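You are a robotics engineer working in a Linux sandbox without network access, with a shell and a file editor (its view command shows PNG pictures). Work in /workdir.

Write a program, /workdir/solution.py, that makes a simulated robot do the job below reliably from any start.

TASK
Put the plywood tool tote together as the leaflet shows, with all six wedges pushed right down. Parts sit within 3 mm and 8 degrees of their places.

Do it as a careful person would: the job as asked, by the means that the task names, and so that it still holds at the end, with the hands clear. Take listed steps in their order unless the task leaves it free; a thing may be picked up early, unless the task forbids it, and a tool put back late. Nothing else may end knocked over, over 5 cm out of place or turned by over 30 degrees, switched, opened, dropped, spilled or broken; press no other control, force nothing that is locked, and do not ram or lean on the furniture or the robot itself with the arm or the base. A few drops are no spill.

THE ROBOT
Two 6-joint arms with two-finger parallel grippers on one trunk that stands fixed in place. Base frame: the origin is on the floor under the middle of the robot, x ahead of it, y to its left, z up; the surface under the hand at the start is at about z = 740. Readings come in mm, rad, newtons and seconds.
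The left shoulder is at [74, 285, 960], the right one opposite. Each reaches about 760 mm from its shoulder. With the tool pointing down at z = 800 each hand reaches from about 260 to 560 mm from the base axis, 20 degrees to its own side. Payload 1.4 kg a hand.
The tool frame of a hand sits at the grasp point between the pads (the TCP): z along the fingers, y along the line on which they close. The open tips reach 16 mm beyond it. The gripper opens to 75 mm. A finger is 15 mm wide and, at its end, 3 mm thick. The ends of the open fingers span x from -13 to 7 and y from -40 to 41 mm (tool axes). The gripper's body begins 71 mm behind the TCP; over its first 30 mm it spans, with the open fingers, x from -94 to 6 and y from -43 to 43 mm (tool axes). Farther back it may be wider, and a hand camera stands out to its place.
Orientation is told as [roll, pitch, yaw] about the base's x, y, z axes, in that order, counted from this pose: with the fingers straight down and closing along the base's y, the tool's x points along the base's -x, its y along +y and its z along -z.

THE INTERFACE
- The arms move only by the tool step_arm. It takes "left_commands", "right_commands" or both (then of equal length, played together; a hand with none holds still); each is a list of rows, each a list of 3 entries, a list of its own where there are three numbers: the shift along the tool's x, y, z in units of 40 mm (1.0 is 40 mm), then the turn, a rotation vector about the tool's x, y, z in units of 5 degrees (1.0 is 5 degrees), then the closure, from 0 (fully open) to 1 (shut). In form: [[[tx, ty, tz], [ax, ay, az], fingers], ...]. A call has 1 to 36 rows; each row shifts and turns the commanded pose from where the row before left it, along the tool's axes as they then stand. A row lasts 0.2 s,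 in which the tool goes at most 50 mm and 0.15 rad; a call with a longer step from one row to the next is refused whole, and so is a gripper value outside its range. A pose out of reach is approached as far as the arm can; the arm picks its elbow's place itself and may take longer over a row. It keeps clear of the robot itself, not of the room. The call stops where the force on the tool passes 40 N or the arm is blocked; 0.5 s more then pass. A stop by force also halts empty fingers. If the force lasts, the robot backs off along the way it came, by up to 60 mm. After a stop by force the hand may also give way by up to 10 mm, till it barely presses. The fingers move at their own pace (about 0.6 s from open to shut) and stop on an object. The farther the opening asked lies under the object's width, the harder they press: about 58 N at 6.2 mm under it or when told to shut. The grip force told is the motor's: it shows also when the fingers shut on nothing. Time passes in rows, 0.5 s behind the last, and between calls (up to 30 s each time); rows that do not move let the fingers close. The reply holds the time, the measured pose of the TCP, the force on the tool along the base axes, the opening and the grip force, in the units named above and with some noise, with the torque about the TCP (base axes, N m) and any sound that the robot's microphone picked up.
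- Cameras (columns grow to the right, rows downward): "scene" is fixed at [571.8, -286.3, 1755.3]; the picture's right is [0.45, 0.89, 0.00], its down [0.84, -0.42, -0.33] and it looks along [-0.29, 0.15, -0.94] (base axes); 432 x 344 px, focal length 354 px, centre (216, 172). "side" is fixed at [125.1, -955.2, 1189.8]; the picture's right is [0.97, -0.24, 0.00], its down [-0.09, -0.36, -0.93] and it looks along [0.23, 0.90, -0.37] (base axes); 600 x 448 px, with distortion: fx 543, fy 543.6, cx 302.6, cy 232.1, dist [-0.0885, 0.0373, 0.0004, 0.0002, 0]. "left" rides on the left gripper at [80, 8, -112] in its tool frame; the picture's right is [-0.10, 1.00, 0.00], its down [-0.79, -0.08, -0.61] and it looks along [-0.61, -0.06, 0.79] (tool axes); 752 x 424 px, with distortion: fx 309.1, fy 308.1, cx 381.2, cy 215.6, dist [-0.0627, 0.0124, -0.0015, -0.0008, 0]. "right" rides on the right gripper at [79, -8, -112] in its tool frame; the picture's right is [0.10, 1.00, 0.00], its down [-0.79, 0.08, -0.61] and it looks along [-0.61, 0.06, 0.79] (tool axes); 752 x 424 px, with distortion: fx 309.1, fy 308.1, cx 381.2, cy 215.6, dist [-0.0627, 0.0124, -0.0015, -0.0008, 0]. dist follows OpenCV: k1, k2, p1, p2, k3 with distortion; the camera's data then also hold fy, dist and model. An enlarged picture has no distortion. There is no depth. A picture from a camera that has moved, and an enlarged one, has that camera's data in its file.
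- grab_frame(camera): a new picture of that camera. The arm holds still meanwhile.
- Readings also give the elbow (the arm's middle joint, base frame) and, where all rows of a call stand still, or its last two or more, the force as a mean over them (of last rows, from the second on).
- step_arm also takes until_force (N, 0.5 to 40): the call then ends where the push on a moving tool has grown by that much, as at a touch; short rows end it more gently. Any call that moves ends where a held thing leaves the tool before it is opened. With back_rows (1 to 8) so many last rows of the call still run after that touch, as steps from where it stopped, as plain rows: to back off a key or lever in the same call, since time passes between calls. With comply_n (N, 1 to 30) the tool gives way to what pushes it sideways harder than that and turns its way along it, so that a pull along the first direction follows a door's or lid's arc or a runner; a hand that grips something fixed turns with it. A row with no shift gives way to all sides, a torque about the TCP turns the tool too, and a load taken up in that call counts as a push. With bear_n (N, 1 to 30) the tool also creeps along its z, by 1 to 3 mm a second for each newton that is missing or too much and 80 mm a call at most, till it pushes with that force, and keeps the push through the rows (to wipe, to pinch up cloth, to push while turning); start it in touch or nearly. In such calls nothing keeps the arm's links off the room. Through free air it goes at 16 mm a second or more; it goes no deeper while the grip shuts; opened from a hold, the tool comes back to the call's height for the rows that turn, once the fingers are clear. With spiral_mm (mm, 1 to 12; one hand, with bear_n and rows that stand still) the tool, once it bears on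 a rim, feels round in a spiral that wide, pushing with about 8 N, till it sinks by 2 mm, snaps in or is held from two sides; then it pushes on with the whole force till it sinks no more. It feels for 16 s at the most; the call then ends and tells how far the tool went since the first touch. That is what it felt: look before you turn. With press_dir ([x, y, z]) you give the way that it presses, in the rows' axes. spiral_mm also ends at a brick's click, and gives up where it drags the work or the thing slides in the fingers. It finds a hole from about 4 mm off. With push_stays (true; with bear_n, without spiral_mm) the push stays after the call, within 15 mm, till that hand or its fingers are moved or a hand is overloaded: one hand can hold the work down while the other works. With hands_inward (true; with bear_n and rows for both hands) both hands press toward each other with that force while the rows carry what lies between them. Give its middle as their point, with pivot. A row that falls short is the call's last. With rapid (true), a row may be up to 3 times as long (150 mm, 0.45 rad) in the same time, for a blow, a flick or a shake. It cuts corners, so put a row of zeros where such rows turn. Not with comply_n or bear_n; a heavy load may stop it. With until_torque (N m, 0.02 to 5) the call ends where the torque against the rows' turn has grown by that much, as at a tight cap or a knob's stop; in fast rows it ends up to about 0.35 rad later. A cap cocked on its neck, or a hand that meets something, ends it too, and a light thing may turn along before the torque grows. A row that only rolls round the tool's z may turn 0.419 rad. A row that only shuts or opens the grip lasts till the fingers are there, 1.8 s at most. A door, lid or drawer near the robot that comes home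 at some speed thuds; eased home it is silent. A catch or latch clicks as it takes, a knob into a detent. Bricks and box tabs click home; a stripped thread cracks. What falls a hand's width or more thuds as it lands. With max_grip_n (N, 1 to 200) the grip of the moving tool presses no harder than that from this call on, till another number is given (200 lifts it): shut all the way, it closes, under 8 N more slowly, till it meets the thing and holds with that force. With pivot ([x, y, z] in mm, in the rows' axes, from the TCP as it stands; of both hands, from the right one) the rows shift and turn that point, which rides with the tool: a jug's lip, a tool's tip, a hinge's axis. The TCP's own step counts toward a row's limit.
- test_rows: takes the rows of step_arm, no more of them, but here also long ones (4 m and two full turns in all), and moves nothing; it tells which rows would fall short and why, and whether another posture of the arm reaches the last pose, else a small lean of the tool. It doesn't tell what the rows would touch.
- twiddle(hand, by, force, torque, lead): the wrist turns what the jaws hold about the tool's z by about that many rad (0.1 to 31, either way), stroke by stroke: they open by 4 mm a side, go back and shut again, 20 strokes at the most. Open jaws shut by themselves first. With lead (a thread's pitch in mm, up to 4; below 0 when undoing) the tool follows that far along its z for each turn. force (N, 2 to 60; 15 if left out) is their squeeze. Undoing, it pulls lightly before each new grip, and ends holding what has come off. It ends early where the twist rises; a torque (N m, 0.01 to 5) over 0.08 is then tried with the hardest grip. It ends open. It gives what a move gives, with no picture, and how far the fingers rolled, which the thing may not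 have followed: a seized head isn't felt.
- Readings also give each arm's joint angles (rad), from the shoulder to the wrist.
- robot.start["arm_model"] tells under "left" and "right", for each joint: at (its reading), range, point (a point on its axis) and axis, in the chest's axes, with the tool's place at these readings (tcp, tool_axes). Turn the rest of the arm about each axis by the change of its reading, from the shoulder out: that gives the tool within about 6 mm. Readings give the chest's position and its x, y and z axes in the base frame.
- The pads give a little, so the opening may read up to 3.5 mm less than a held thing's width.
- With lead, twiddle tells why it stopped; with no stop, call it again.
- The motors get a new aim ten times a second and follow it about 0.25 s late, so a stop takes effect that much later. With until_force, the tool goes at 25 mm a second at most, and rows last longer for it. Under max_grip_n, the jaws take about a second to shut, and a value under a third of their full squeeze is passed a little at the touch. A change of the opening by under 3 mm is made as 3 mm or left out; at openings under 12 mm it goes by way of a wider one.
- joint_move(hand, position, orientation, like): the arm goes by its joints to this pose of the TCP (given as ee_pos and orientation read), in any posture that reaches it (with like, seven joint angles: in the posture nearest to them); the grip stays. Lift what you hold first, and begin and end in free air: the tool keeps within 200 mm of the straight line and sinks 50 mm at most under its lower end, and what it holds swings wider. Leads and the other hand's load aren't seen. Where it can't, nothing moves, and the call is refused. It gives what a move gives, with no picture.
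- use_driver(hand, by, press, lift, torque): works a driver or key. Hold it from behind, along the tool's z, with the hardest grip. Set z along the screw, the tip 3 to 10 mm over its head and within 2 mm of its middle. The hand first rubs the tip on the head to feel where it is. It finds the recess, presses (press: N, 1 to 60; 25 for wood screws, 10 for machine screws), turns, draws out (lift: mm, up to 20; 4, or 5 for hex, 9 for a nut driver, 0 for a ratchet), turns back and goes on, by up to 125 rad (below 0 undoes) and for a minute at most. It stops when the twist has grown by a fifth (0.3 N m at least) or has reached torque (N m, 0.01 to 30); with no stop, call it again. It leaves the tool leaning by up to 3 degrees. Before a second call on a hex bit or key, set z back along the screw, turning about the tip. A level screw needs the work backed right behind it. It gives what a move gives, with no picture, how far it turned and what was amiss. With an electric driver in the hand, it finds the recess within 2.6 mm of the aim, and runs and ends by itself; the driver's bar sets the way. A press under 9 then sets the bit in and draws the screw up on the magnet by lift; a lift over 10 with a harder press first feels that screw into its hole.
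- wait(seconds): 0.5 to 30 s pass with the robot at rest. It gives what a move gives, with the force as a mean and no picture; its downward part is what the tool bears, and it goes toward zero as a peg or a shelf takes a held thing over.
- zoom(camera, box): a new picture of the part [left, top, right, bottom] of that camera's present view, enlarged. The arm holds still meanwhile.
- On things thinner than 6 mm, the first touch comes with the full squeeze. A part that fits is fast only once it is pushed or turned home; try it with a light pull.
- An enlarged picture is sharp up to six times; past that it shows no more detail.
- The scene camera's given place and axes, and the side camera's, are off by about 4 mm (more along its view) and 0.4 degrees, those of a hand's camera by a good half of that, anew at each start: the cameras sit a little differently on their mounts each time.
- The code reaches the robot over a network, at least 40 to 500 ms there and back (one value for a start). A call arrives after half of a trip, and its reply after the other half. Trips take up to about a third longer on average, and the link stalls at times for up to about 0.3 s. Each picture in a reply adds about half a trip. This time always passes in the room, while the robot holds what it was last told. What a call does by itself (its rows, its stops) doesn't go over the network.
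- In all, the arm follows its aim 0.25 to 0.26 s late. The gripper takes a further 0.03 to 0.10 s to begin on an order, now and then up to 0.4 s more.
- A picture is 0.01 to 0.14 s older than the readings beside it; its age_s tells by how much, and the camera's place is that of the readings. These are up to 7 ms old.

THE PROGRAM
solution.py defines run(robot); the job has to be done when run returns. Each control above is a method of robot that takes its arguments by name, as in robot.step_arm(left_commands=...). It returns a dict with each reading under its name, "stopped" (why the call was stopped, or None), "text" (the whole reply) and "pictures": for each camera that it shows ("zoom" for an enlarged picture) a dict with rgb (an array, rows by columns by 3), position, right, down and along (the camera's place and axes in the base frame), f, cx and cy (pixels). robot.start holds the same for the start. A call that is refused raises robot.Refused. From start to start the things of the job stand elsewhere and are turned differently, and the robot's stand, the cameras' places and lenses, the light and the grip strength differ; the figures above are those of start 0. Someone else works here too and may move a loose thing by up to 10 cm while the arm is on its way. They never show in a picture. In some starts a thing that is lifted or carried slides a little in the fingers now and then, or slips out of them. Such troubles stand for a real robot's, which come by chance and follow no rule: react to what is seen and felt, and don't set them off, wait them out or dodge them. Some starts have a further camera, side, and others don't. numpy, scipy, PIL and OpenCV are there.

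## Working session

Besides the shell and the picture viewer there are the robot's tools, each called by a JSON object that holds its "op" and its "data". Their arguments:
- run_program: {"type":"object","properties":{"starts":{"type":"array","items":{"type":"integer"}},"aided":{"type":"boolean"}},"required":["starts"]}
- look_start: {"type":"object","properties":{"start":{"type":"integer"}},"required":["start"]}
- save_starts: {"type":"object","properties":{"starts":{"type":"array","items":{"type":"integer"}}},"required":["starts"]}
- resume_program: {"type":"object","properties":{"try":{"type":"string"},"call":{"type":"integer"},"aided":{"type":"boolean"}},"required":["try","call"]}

Start 0 reads:
time: 0.0
left_ee_pos: [273.0, 24.4, 977.2]
left_orientation: [-0.002, -0.01, -0.003]
left_wrist_force: [-0.1, -0.5, -0.1]
left_torque: [0.0, -0.01, -0.03]
left_finger_gap: 75.0
left_gripper_force: 0.1
left_joint angles: [0.824, 0.4, 0.0, 1.353, 1.381, 1.578, 0.82]
left_elbow: [142.9, 209.9, 1203.0]
right_ee_pos: [312.6, -355.1, 975.9]
right_orientation: [-0.012, -0.005, 0.011]
right_wrist_force: [-0.3, 0.2, 0.5]
right_torque: [0.0, 0.01, 0.02]
right_finger_gap: 75.0
right_gripper_force: 0.0
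right_joint angles: [-0.176, 0.105, 0.0, 1.73, 1.299, 1.583, -0.187]
right_elbow: [107.0, -308.2, 1222.9]
chest position: [0.0, 0.0, 960.1]
chest axes: [[1.0, 0.0, 0.0], [0.0, 1.0, 0.0], [0.0, 0.0, 1.0]]
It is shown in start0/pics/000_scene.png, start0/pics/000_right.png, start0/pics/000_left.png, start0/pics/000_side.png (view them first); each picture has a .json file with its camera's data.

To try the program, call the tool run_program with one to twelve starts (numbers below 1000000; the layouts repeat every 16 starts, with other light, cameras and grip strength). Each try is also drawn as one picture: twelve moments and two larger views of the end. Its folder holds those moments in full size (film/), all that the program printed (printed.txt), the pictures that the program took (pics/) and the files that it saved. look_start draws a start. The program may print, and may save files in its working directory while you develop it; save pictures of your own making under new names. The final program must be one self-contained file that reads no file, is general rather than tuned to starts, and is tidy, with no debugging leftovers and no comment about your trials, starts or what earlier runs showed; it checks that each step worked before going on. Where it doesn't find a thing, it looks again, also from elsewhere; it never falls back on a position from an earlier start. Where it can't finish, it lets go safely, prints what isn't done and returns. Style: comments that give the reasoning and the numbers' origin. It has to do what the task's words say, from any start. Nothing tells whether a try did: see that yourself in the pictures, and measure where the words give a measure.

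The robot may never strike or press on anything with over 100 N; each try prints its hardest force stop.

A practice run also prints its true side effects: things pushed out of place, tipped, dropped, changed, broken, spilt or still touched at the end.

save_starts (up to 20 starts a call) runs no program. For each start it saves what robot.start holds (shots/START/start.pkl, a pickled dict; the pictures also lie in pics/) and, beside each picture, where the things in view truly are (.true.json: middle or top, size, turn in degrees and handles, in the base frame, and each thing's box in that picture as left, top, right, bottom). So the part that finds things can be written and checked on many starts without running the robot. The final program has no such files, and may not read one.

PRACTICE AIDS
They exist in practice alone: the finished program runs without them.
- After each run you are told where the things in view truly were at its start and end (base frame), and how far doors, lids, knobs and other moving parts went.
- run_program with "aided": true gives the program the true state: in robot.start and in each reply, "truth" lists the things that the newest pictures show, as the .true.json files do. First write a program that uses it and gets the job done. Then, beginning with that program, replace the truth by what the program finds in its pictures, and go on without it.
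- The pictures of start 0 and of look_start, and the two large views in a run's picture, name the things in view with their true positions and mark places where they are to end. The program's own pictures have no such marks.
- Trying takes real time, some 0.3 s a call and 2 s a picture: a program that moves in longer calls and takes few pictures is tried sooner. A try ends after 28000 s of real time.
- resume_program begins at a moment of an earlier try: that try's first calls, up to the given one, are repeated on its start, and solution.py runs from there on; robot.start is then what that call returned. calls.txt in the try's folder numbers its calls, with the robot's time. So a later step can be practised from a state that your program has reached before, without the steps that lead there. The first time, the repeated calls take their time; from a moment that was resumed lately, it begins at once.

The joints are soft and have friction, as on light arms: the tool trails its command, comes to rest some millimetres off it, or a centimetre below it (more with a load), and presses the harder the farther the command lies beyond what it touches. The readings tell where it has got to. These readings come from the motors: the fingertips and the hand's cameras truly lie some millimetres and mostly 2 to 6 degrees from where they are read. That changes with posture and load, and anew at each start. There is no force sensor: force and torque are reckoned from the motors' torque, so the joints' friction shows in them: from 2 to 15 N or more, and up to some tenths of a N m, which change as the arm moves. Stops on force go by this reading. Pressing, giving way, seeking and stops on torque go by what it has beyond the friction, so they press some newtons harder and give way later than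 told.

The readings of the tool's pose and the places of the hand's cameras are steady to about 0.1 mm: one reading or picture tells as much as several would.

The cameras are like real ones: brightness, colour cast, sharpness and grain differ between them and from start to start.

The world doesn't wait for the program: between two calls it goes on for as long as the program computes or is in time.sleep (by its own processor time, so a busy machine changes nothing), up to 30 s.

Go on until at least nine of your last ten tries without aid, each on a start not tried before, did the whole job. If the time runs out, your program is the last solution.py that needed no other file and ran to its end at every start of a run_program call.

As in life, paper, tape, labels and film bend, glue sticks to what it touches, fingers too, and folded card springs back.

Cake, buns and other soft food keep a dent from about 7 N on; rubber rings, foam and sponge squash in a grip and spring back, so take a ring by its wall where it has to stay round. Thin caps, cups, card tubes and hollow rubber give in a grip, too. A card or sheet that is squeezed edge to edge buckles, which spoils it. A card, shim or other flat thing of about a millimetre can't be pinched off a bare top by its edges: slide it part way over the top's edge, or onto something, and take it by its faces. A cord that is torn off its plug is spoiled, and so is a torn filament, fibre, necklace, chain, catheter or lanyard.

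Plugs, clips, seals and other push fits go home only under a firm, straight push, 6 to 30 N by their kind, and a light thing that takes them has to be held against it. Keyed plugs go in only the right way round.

```bash
cd /workdir && ls -laR . | head -60 && cat start0/pics/*.json | head -150; nproc; free -g; python3 -c "import numpy, scipy, cv2, PIL; print(numpy.__version__, scipy.__version__, cv2.__version__, PIL.__version__)"; python3 --version
```

```text
.:
total 16
drwxr-xr-x  4 agent agent 4096 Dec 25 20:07 .
drwxr-xr-x 22 root  root  4096 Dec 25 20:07 ..
drwxr-xr-x  2 agent agent 4096 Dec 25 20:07 pics
drwxr-xr-x  3 agent agent 4096 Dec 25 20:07 start0

./pics:
total 8
drwxr-xr-x 2 agent agent 4096 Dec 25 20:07 .
drwxr-xr-x 4 agent agent 4096 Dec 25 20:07 ..

./start0:
total 12
drwxr-xr-x 3 agent agent 4096 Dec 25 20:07 .
drwxr-xr-x 4 agent agent 4096 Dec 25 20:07 ..
drwxr-xr-x 2 agent agent 4096 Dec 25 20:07 pics

./start0/pics:
total 1472
drwxr-xr-x 2 agent agent   4096 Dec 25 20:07 .
drwxr-xr-x 3 agent agent   4096 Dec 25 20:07 ..
-rw-r--r-- 1 agent agent    277 Jan  1  1970 000_left.json
-rw-r--r-- 1 agent agent 376740 Jan  1  1970 000_left.png
-rw-r--r-- 1 agent agent    277 Jan  1  1970 000_right.json
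-rw-r--r-- 1 agent agent 461141 Jan  1  1970 000_right.png
-rw-r--r-- 1 agent agent    196 Jan  1  1970 000_scene.json
-rw-r--r-- 1 agent agent 241819 Jan  1  1970 000_scene.png
-rw-r--r-- 1 agent agent    272 Jan  1  1970 000_side.json
-rw-r--r-- 1 agent agent 394202 Jan  1  1970 000_side.png
{"position": [192.2, 31.4, 1087.7], "right": [0.1021, 0.9947, -0.0002], "down": [0.7793, -0.0799, 0.6215], "along": [0.6183, -0.0637, -0.7834], "f": 309.1, "cx": 381.2, "cy": 215.6, "fy": 308.1, "dist": [-0.0627, 0.0124, -0.0015, -0.0008, 0], "model": "radial", "age_s": 0.024}{"position": [233.6, -362.1, 1088.2], "right": [-0.1061, 0.9942, -0.0126], "down": [0.7827, 0.0913, 0.6156], "along": [0.6133, 0.0554, -0.788], "f": 309.1, "cx": 381.2, "cy": 215.6, "fy": 308.1, "dist": [-0.0627, 0.0124, -0.0015, -0.0008, 0], "model": "radial", "age_s": 0.041}{"position": [571.8, -286.3, 1755.3], "right": [0.4495, 0.8933, 0.0], "down": [0.8436, -0.4245, -0.3288], "along": [-0.2937, 0.1478, -0.9444], "f": 354.3, "cx": 216.0, "cy": 172.0, "age_s": 0.028}{"position": [125.1, -955.2, 1189.8], "right": [0.97, -0.2432, 0.0], "down": [-0.0911, -0.3633, -0.9272], "along": [0.2255, 0.8994, -0.3745], "f": 543.0, "cx": 302.6, "cy": 232.1, "fy": 543.6, "dist": [-0.0885, 0.0373, 0.0004, 0.0002, 0], "model": "radial", "age_s": 0.05}2
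               total        used        free      shared  buff/cache   available
Mem:               3           0           3           0           0           3
Swap:              0           0           0
2.3.5 1.16.1 4.12.0 12.3.0
Python 3.13.15
```

View /workdir/start0/pics/000_scene.png

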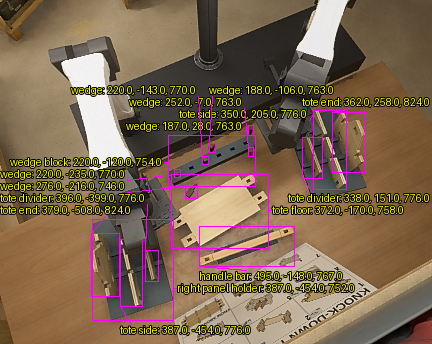

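View /workdir/start0/pics/000_right.png

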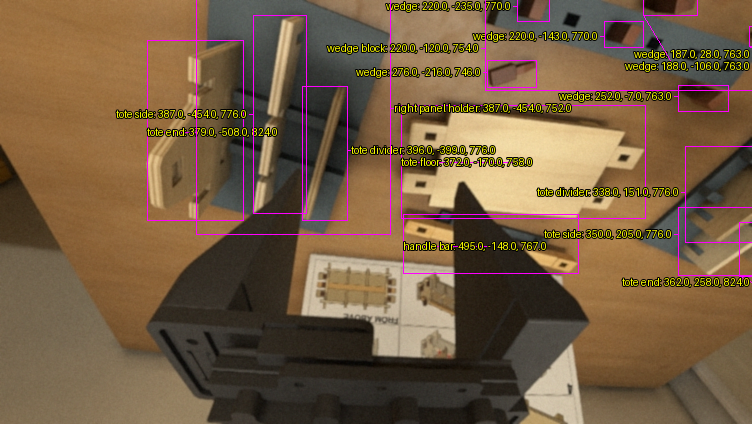

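View /workdir/start0/pics/000_left.png

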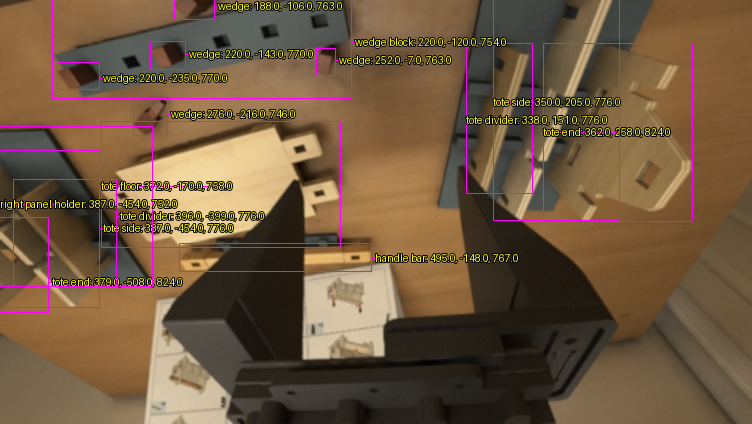

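View /workdir/start0/pics/000_side.png

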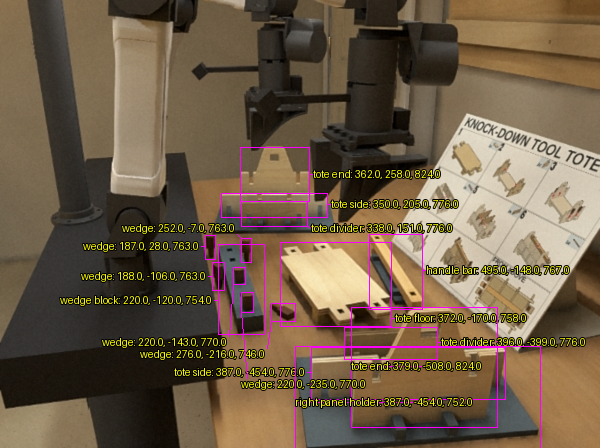

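{"op": "save_starts", "data": {"starts": [0,1,2,3,4,5,6,7,8,9,10,11,12,13,14,15]}}

```text
shots/0: start.pkl, pics/000_scene.true.json, pics/000_right.true.json, pics/000_left.true.json, pics/000_side.true.json
shots/1: start.pkl, pics/000_scene.true.json, pics/000_right.true.json, pics/000_left.true.json, pics/000_side.true.json
shots/2: start.pkl, pics/000_scene.true.json, pics/000_right.true.json, pics/000_left.true.json, pics/000_side.true.json
shots/3: start.pkl, pics/000_scene.true.json, pics/000_right.true.json, pics/000_left.true.json, pics/000_side.true.json
shots/4: start.pkl, pics/000_scene.true.json, pics/000_right.true.json, pics/000_left.true.json, pics/000_side.true.json
shots/5: start.pkl, pics/000_scene.true.json, pics/000_right.true.json, pics/000_left.true.json, pics/000_side.true.json
shots/6: start.pkl, pics/000_scene.true.json, pics/000_right.true.json, pics/000_left.true.json, pics/000_side.true.json
shots/7: start.pkl, pics/000_scene.true.json, pics/000_right.true.json, pics/000_left.true.json, pics/000_side.true.json
shots/8: start.pkl, pics/000_scene.true.json, pics/000_right.true.json, pics/000_left.true.json, pics/000_side.true.json
shots/9: start.pkl, pics/000_scene.true.json, pics/000_right.true.json, pics/000_left.true.json, pics/000_side.true.json
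shots/10: start.pkl, pics/000_scene.true.json, pics/000_right.true.json, pics/000_left.true.json, pics/000_side.true.json
shots/11: start.pkl, pics/000_scene.true.json, pics/000_right.true.json, pics/000_left.true.json, pics/000_side.true.json
shots/12: start.pkl, pics/000_scene.true.json, pics/000_right.true.json, pics/000_left.true.json, pics/000_side.true.json
shots/13: start.pkl, pics/000_scene.true.json, pics/000_right.true.json, pics/000_left.true.json, pics/000_side.true.json
shots/14: start.pkl, pics/000_scene.true.json, pics/000_right.true.json, pics/000_left.true.json, pics/000_side.true.json
shots/15: start.pkl, pics/000_scene.true.json, pics/000_right.true.json, pics/000_left.true.json, pics/000_side.true.json
```

```bash
cd /workdir && cat > solution.py <<'EOF'
import numpy as np, pickle
from PIL import Image
def run(robot):
    print(robot.start.keys())
    print(robot.start["text"])
    print(robot.start["arm_model"])
    print([m for m in dir(robot) if not m.startswith('_')])
    for i,(cam,box) in enumerate([("side",[390,100,600,360]),("side",[440,105,600,225]),("side",[400,170,560,290]),("side",[400,240,560,360]),("scene",[170,230,400,344]),("side",[190,130,350,250]),("side",[190,220,440,340]),("side",[290,290,550,448]),("scene",[150,110,310,270])]):
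        r = robot.zoom(camera=cam, box=box)
        print(r["text"])
        p = r["pictures"]["zoom"]
        print({k:v for k,v in p.items() if k!='rgb'}, p['rgb'].shape)
EOF
```

```text
(no output)
```

{"op": "run_program", "data": {"starts": [0], "aided": true}}

```text
start 0: the program ran to its end; ended at 3 s after 9 calls; force stops 0; side effects: none; picture: runs/002_start0/film.png
truly, at the start (base frame, mm): tote floor middle [372.0, -170.0, 758.0], turned -85.0 degrees; handle bar middle [495.0, -148.0, 767.0], turned -97.0 degrees; tote end middle [362.0, 258.0, 824.0], turned -12.0 degrees; tote side middle [350.0, 205.0, 776.0], turned -12.0 degrees; tote divider middle [338.0, 151.0, 776.0], turned -12.0 degrees; tote end middle [379.0, -508.0, 824.0], turned -9.0 degrees; tote side middle [387.0, -454.0, 776.0], turned -9.0 degrees; tote divider middle [396.0, -399.0, 776.0], turned -9.0 degrees; wedge middle [187.0, 28.0, 763.0], turned -118.0 degrees; wedge middle [252.0, -7.0, 763.0], turned -114.0 degrees; wedge middle [188.0, -106.0, 763.0], turned 28.0 degrees; wedge middle [220.0, -143.0, 770.0], turned -90.0 degrees; wedge middle [276.0, -216.0, 746.0], turned -10.0 degrees; wedge middle [220.0, -235.0, 770.0], turned -90.0 degrees; right panel holder middle [387.0, -454.0, 752.0], turned -99.0 degrees; wedge block middle [220.0, -120.0, 754.0], turned -90.0 degrees
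truly, at the end (base frame, mm): tote floor middle [372.0, -170.0, 758.0], turned -85.0 degrees; handle bar middle [495.0, -148.0, 767.0], turned -97.0 degrees; tote end middle [362.0, 258.0, 824.0], turned -12.0 degrees; tote side middle [350.0, 205.0, 776.0], turned -12.0 degrees; tote divider middle [338.0, 151.0, 776.0], turned -12.0 degrees; tote end middle [379.0, -508.0, 824.0], turned -9.0 degrees; tote side middle [387.0, -454.0, 776.0], turned -9.0 degrees; tote divider middle [396.0, -399.0, 776.0], turned -9.0 degrees; wedge middle [187.0, 28.0, 763.0], turned -118.0 degrees; wedge middle [252.0, -7.0, 763.0], turned -114.0 degrees; wedge middle [188.0, -106.0, 763.0], turned 28.0 degrees; wedge middle [220.0, -143.0, 770.0], turned -90.0 degrees; wedge middle [276.0, -216.0, 746.0], turned -10.0 degrees; wedge middle [220.0, -235.0, 770.0], turned -90.0 degrees; right panel holder middle [387.0, -454.0, 752.0], turned -99.0 degrees; wedge block middle [220.0, -120.0, 754.0], turned -90.0 degrees
array([-0.0911, -0.3633, -0.9272]), 'along': array([ 0.2255,  0.8994, -0.3745]), 'f': 908.3, 'cx': 55.7, 'cy': 227.1, 'age_s': 0.024} (447, 600, 3)
3.58 times; it has an f, cx and cy of its own
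{'position': array([ 125.1, -955.2, 1189.8]), 'right': array([ 0.97  , -0.2432,  0.    ]), 'down': array([-0.0911, -0.3633, -0.9272]), 'along': array([ 0.2255,  0.8994, -0.3745]), 'f': 1942.8, 'cx': -494.5, 'cy': 469.9, 'age_s': 0.047} (447, 600, 3)
3.64 times; it has an f, cx and cy of its own
{'position': array([ 125.1, -955.2, 1189.8]), 'right': array([ 0.97  , -0.2432,  0.    ]), 'down': array([-0.0911, -0.3633, -0.9272]), 'along': array([ 0.2255,  0.8994, -0.3745]), 'f': 1977.5, 'cx': -355.9, 'cy': 231.4, 'age_s': 0.038} (447, 600, 3)
3.62 times; it has an f, cx and cy of its own
{'position': array([ 125.1, -955.2, 1189.8]), 'right': array([ 0.97  , -0.2432,  0.    ]), 'down': array([-0.0911, -0.3633, -0.9272]), 'along': array([ 0.2255,  0.8994, -0.3745]), 'f': 1968.3, 'cx': -354.2, 'cy': -27.6, 'age_s': 0.028} (447, 600, 3)
1.88 times; it has an f, cx and cy of its own
{'position': array([ 571.8, -286.3, 1755.3]), 'right': array([0.4495, 0.8933, 0.    ]), 'down': array([ 0.8436, -0.4245, -0.3288]), 'along': array([-0.2937,  0.1478, -0.9444]), 'f': 665.4, 'cx': 86.4, 'cy': 20.9, 'age_s': 0.029} (344, 432, 3)
3.70 times; it has an f, cx and cy of its own
{'position': array([ 125.1, -955.2, 1189.8]), 'right': array([ 0.97  , -0.2432,  0.    ]), 'down': array([-0.0911, -0.3633, -0.9272]), 'along': array([ 0.2255,  0.8994, -0.3745]), 'f': 2011.4, 'cx': 421.9, 'cy': 380.3, 'age_s': 0.032} (447, 600, 3)
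2.38 times; it has an f, cx and cy of its own
{'position': array([ 125.1, -955.2, 1189.8]), 'right': array([ 0.97  , -0.2432,  0.    ]), 'down': array([-0.0911, -0.3633, -0.9272]), 'along': array([ 0.2255,  0.8994, -0.3745]), 'f': 1292.6, 'cx': 269.9, 'cy': 108.5, 'age_s': 0.056} (447, 600, 3)
2.24 times; it has an f, cx and cy of its own
{'position': array([ 125.1, -955.2, 1189.8]), 'right': array([ 0.97  , -0.2432,  0.    ]), 'down': array([-0.0911, -0.3633, -0.9272]), 'along': array([ 0.2255,  0.8994, -0.3745]), 'f': 1218.9, 'cx': 28.6, 'cy': -90.6, 'age_s': 0.046} (447, 600, 3)
2.15 times; it has an f, cx and cy of its own
{'position': array([ 571.8, -286.3, 1755.3]), 'right': array([0.4495, 0.8933, 0.    ]), 'down': array([ 0.8436, -0.4245, -0.3288]), 'along': array([-0.2937,  0.1478, -0.9444]), 'f': 761.7, 'cx': 185.9, 'cy': 133.3, 'age_s': 0.037} (344, 432, 3)
```

```bash
cd /workdir && ls -R runs/002_start0 && cat runs/002_start0/printed.txt | head -60; cat shots/0/pics/000_scene.true.json; cat runs/002_start0/calls.txt
```

```text
runs/002_start0:
calls.txt
film
film.png
pics
printed.txt
solution.py

runs/002_start0/film:
00_0s.png
01_0s.png
02_0s.png
03_0s.png
04_0s.png
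05_0s.png
06_3s.png
07_3s.png
08_3s.png
09_3s.png
10_3s.png
11_3s.png

runs/002_start0/pics:
000_left.json
000_left.png
000_right.json
000_right.png
000_scene.json
000_scene.png
000_side.json
000_side.png
001_zoom.json
001_zoom.png
002_zoom.json
002_zoom.png
003_zoom.json
003_zoom.png
004_zoom.json
004_zoom.png
005_zoom.json
005_zoom.png
006_zoom.json
006_zoom.png
007_zoom.json
007_zoom.png
008_zoom.json
008_zoom.png
009_zoom.json
009_zoom.png
dict_keys(['stopped', 'text', 'time', 'left_ee_pos', 'left_orientation', 'left_wrist_force', 'left_torque', 'left_finger_gap', 'left_gripper_force', 'left_joint angles', 'left_elbow', 'right_ee_pos', 'right_orientation', 'right_wrist_force', 'right_torque', 'right_finger_gap', 'right_gripper_force', 'right_joint angles', 'right_elbow', 'chest position', 'chest axes', 'truth', 'pictures', 'arm_model'])
time: 0.0
left_ee_pos: [273.0, 24.4, 977.2]
left_orientation: [-0.002, -0.01, -0.003]
left_wrist_force: [-0.1, -0.5, -0.1]
left_torque: [0.0, -0.01, -0.03]
left_finger_gap: 75.0
left_gripper_force: 0.1
left_joint angles: [0.824, 0.4, 0.0, 1.353, 1.381, 1.578, 0.82]
left_elbow: [142.9, 209.9, 1203.0]
right_ee_pos: [312.6, -355.1, 975.9]
right_orientation: [-0.012, -0.005, 0.011]
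right_wrist_force: [-0.3, 0.2, 0.5]
right_torque: [0.0, 0.01, 0.02]
right_finger_gap: 75.0
right_gripper_force: 0.0
right_joint angles: [-0.176, 0.105, 0.0, 1.73, 1.299, 1.583, -0.187]
right_elbow: [107.0, -308.2, 1222.9]
chest position: [0.0, 0.0, 960.1]
chest axes: [[1.0, 0.0, 0.0], [0.0, 1.0, 0.0], [0.0, 0.0, 1.0]]
{'left': {'at': [0.82345, 0.39968, 0.0, 1.35246, 1.38038, 1.57743, 0.82048], 'range': [[-2.58309, 3.01942], [-1.53589, 2.05949], [0.0, 0.0], [0.03491, 3.05433], [-1.53589, 1.53589], [0.03491, 3.10669], [-2.05949, 2.05949]], 'point': [[60.0, 300.0, -40.9], [73.6, 285.3, 0.0], [73.6, 285.3, 0.0], [143.4, 210.0, 243.2], [314.6, 25.3, 258.0], [341.9, -4.2, 184.4], [315.4, 24.7, 148.7]], 'axis': [[0.0, 0.0, -1.0], [0.7335, 0.6797, 0.0], [0.0, 0.0, 0.0], [0.7335, 0.6797, 0.0], [0.7335, 0.6797, 0.0], [0.6797, -0.7335, 0.0091], [-0.0111, 0.0022, 0.9999]], 'slides': [False, False, False, False, False, False, False], 'tcp': [272.9, 24.5, 17.2], 'tool_axes': [[-0.9999, 0.003, -0.0111], [0.003, 1.0, -0.0021], [0.0111, -0.0022, -0.9999]]}, 'right': {'at': [-0.17558, 0.10542, 0.0, 1.72945, 1.2994, 1.58249, -0.1864], 'range': [[-2.58309, 3.01942], [-1.53589, 2.05949], [0.0, 0.0], [0.03491, 3.05433], [-1.53589, 1.53589], [0.03491, 3.10669], [-2.05949, 2.05949]], 'point': [[60.0, -300.0, -40.9], [79.7, -303.5, 0.0], [79.7, -303.5, 0.0], [107.0, -308.3, 262.5], [355.3, -352.4, 256.5], [394.8, -359.4, 182.8], [356.0, -352.9, 147.2]], 'axis': [[0.0, 0.0, 1.0], [0.1747, 0.9846, 0.0], [0.0, 0.0, 0.0], [0.1747, 0.9846, 0.0], [0.1747, 0.9846, 0.0], [-0.9846, 0.1746, -0.0074], [0.0052, -0.0129, -0.9999]], 'slides': [False, False, False, False, False, False, False], 'tcp': [312.7, -355.1, 16.0], 'tool_axes': [[-0.9999, -0.0108, -0.0051], [-0.0107, 0.9999, -0.0129], [0.0052, -0.0129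, -0.9999]]}}
['Refused', 'start']
1.67 times; it has an f, cx and cy of its own
{'position': array([ 125.1, -955.2, 1189.8]), 'right': array([ 0.97  , -0.2432,  0.    ]), 'down': array([-0.0911, -0.3633, -0.9272]), 'along': array([ 0.2255,  0.8994, -0.3745]), 'f': 908.3, 'cx': 55.7, 'cy': 227.1, 'age_s': 0.024} (447, 600, 3)
3.58 times; it has an f, cx and cy of its own
{'position': array([ 125.1, -955.2, 1189.8]), 'right': array([ 0.97  , -0.2432,  0.    ]), 'down': array([-0.0911, -0.3633, -0.9272]), 'along': array([ 0.2255,  0.8994, -0.3745]), 'f': 1942.8, 'cx': -494.5, 'cy': 469.9, 'age_s': 0.047} (447, 600, 3)
3.64 times; it has an f, cx and cy of its own
{'position': array([ 125.1, -955.2, 1189.8]), 'right': array([ 0.97  , -0.2432,  0.    ]), 'down': array([-0.0911, -0.3633, -0.9272]), 'along': array([ 0.2255,  0.8994, -0.3745]), 'f': 1977.5, 'cx': -355.9, 'cy': 231.4, 'age_s': 0.038} (447, 600, 3)
3.62 times; it has an f, cx and cy of its own
{'position': array([ 125.1, -955.2, 1189.8]), 'right': array([ 0.97  , -0.2432,  0.    ]), 'down': array([-0.0911, -0.3633, -0.9272]), 'along': array([ 0.2255,  0.8994, -0.3745]), 'f': 1968.3, 'cx': -354.2, 'cy': -27.6, 'age_s': 0.028} (447, 600, 3)
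1.88 times; it has an f, cx and cy of its own
{'position': array([ 571.8, -286.3, 1755.3]), 'right': array([0.4495, 0.8933, 0.    ]), 'down': array([ 0.8436, -0.4245, -0.3288]), 'along': array([-0.2937,  0.1478, -0.9444]), 'f': 665.4, 'cx': 86.4, 'cy': 20.9, 'age_s': 0.029} (344, 432, 3)
3.70 times; it has an f, cx and cy of its own
{'position': array([ 125.1, -955.2, 1189.8]), 'right': array([ 0.97  , -0.2432,  0.    ]), 'down': array([-0.0911, -0.3633, -0.9272]), 'along': array([ 0.2255,  0.8994, -0.3745]), 'f': 2011.4, 'cx': 421.9, 'cy': 380.3, 'age_s': 0.032} (447, 600, 3)
2.38 times; it has an f, cx and cy of its own
{'position': array([ 125.1, -955.2, 1189.8]), 'right': array([ 0.97  , -0.2432,  0.    ]), 'down': array([-0.0911, -0.3633, -0.9272]), 'along': array([ 0.2255,  0.8994, -0.3745]), 'f': 1292.6, 'cx': 269.9, 'cy': 108.5, 'age_s': 0.056} (447, 600, 3)
2.24 times; it has an f, cx and cy of its own
{'position': array([ 125.1, -955.2, 1189.8]), 'right': array([ 0.97  , -0.2432,  0.    ]), 'down': array([-0.0911, -0.3633, -0.9272]), 'along': array([ 0.2255,  0.8994, -0.3745]), 'f': 1218.9, 'cx': 28.6, 'cy': -90.6, 'age_s': 0.046} (447, 600, 3)
2.15 times; it has an f, cx and cy of its own
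{'position': array([ 571.8, -286.3, 1755.3]), 'right': array([0.4495, 0.8933, 0.    ]), 'down': array([ 0.8436, -0.4245, -0.3288]), 'along': array([-0.2937,  0.1478, -0.9444]), 'f': 761.7, 'cx': 185.9, 'cy': 133.3, 'age_s': 0.037} (344, 432, 3)
{"time_s": 0.0, "things": [{"name": "tote floor", "centre": [372.0, -170.0, 758.0], "size": [276.0, 120.0, 36.0], "yaw": -85.0, "tilt": 0, "foot_top_z": [740.0, 776.0], "box": [171, 174, 268, 248]}, {"name": "handle bar", "centre": [495.0, -148.0, 767.0], "size": [276.0, 20.0, 16.0], "yaw": -97.0, "tilt": 0, "foot_top_z": [759.0, 775.0], "box": [199, 226, 294, 266]}, {"name": "tote end", "centre": [362.0, 258.0, 824.0], "size": [160.0, 9.0, 150.0], "yaw": -12.0, "tilt": 0, "foot_top_z": [749.0, 899.0], "box": [332, 112, 365, 172]}, {"name": "tote side", "centre": [350.0, 205.0, 776.0], "size": [242.0, 9.0, 54.0], "yaw": -12.0, "tilt": 0, "foot_top_z": [749.0, 803.0], "box": [313, 110, 346, 189]}, {"name": "tote divider", "centre": [338.0, 151.0, 776.0], "size": [144.0, 9.0, 54.0], "yaw": -12.0, "tilt": 0, "foot_top_z": [749.0, 803.0], "box": [302, 137, 322, 178]}, {"name": "tote end", "centre": [379.0, -508.0, 824.0], "size": [160.0, 9.0, 150.0], "yaw": -9.0, "tilt": 0, "foot_top_z": [749.0, 899.0], "box": [91, 233, 119, 296]}, {"name": "tote side", "centre": [387.0, -454.0, 776.0], "size": [242.0, 9.0, 54.0], "yaw": -9.0, "tilt": 0, "foot_top_z": [749.0, 803.0], "box": [120, 239, 142, 306]}, {"name": "tote divider", "centre": [396.0, -399.0, 776.0], "size": [144.0, 9.0, 54.0], "yaw": -9.0, "tilt": 0, "foot_top_z": [749.0, 803.0], "box": [145, 250, 158, 281]}, {"name": "wedge", "centre": [187.0, 28.0, 763.0], "size": [12.0, 16.0, 47.0], "yaw": -118.0, "tilt": 0, "foot_top_z": [740.0, 787.0], "box": [248, 125, 253, 135]}, {"name":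 "wedge", "centre": [252.0, -7.0, 763.0], "size": [12.0, 16.0, 47.0], "yaw": -114.0, "tilt": 0, "foot_top_z": [740.0, 787.0], "box": [248, 147, 253, 156]}, {"name": "wedge", "centre": [188.0, -106.0, 763.0], "size": [12.0, 16.0, 47.0], "yaw": 28.0, "tilt": 0, "foot_top_z": [740.0, 787.0], "box": [209, 143, 215, 152]}, {"name": "wedge", "centre": [220.0, -143.0, 770.0], "size": [12.0, 16.0, 47.0], "yaw": -90.0, "tilt": 0, "foot_top_z": [747.0, 794.0], "box": [202, 156, 208, 164]}, {"name": "wedge", "centre": [276.0, -216.0, 746.0], "size": [12.0, 16.0, 47.0], "yaw": -10.0, "tilt": 90, "foot_top_z": [740.0, 752.0], "box": [185, 183, 197, 198]}, {"name": "wedge", "centre": [220.0, -235.0, 770.0], "size": [12.0, 16.0, 47.0], "yaw": -90.0, "tilt": 0, "foot_top_z": [747.0, 794.0], "box": [174, 169, 180, 177]}, {"name": "right panel holder", "centre": [387.0, -454.0, 752.0], "size": [170.0, 270.0, 25.0], "yaw": -99.0, "tilt": 0, "foot_top_z": [740.0, 765.0], "box": [92, 219, 173, 320]}, {"name": "wedge block", "centre": [220.0, -120.0, 754.0], "size": [276.0, 40.0, 28.0], "yaw": -90.0, "tilt": 0, "foot_top_z": [740.0, 768.0], "box": [168, 135, 255, 186]}]}1 0.1 s zoom
2 0.4 s zoom
3 0.7 s zoom
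4 1.0 s zoom
5 1.3 s zoom
6 1.6 s zoom
7 1.9 s zoom
8 2.2 s zoom
9 2.4 s zoom
```

View /workdir/runs/002_start0/film.png

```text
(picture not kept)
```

```bash
cd /workdir && mkdir -p tmp && cat > mont.py <<'EOF'
import sys
from PIL import Image, ImageDraw
def mont(files, out, cols=2, scale=1.0, label=True):
    ims=[Image.open(f).convert('RGB') for f in files]
    ims=[im.resize((int(im.width*scale),int(im.height*scale)),Image.LANCZOS) for im in ims]
    w=max(i.width for i in ims);h=max(i.height for i in ims)
    rows=(len(ims)+cols-1)//cols
    M=Image.new('RGB',(w*cols,h*rows))
    for k,im in enumerate(ims):
        if label: ImageDraw.Draw(im).text((3,3),files[k].split('/')[-1],fill=(0,255,0))
        M.paste(im,((k%cols)*w,(k//cols)*h))
    M.save(out)
if __name__=='__main__':
    mont(sys.argv[4:],sys.argv[1],int(sys.argv[2]),float(sys.argv[3]))
EOF
python3 mont.py tmp/m1.png 2 1.3 runs/002_start0/pics/00[1-4]_zoom.png; python3 mont.py tmp/m2.png 2 1.3 runs/002_start0/pics/00[6-9]_zoom.png
```

```text
(no output)
```

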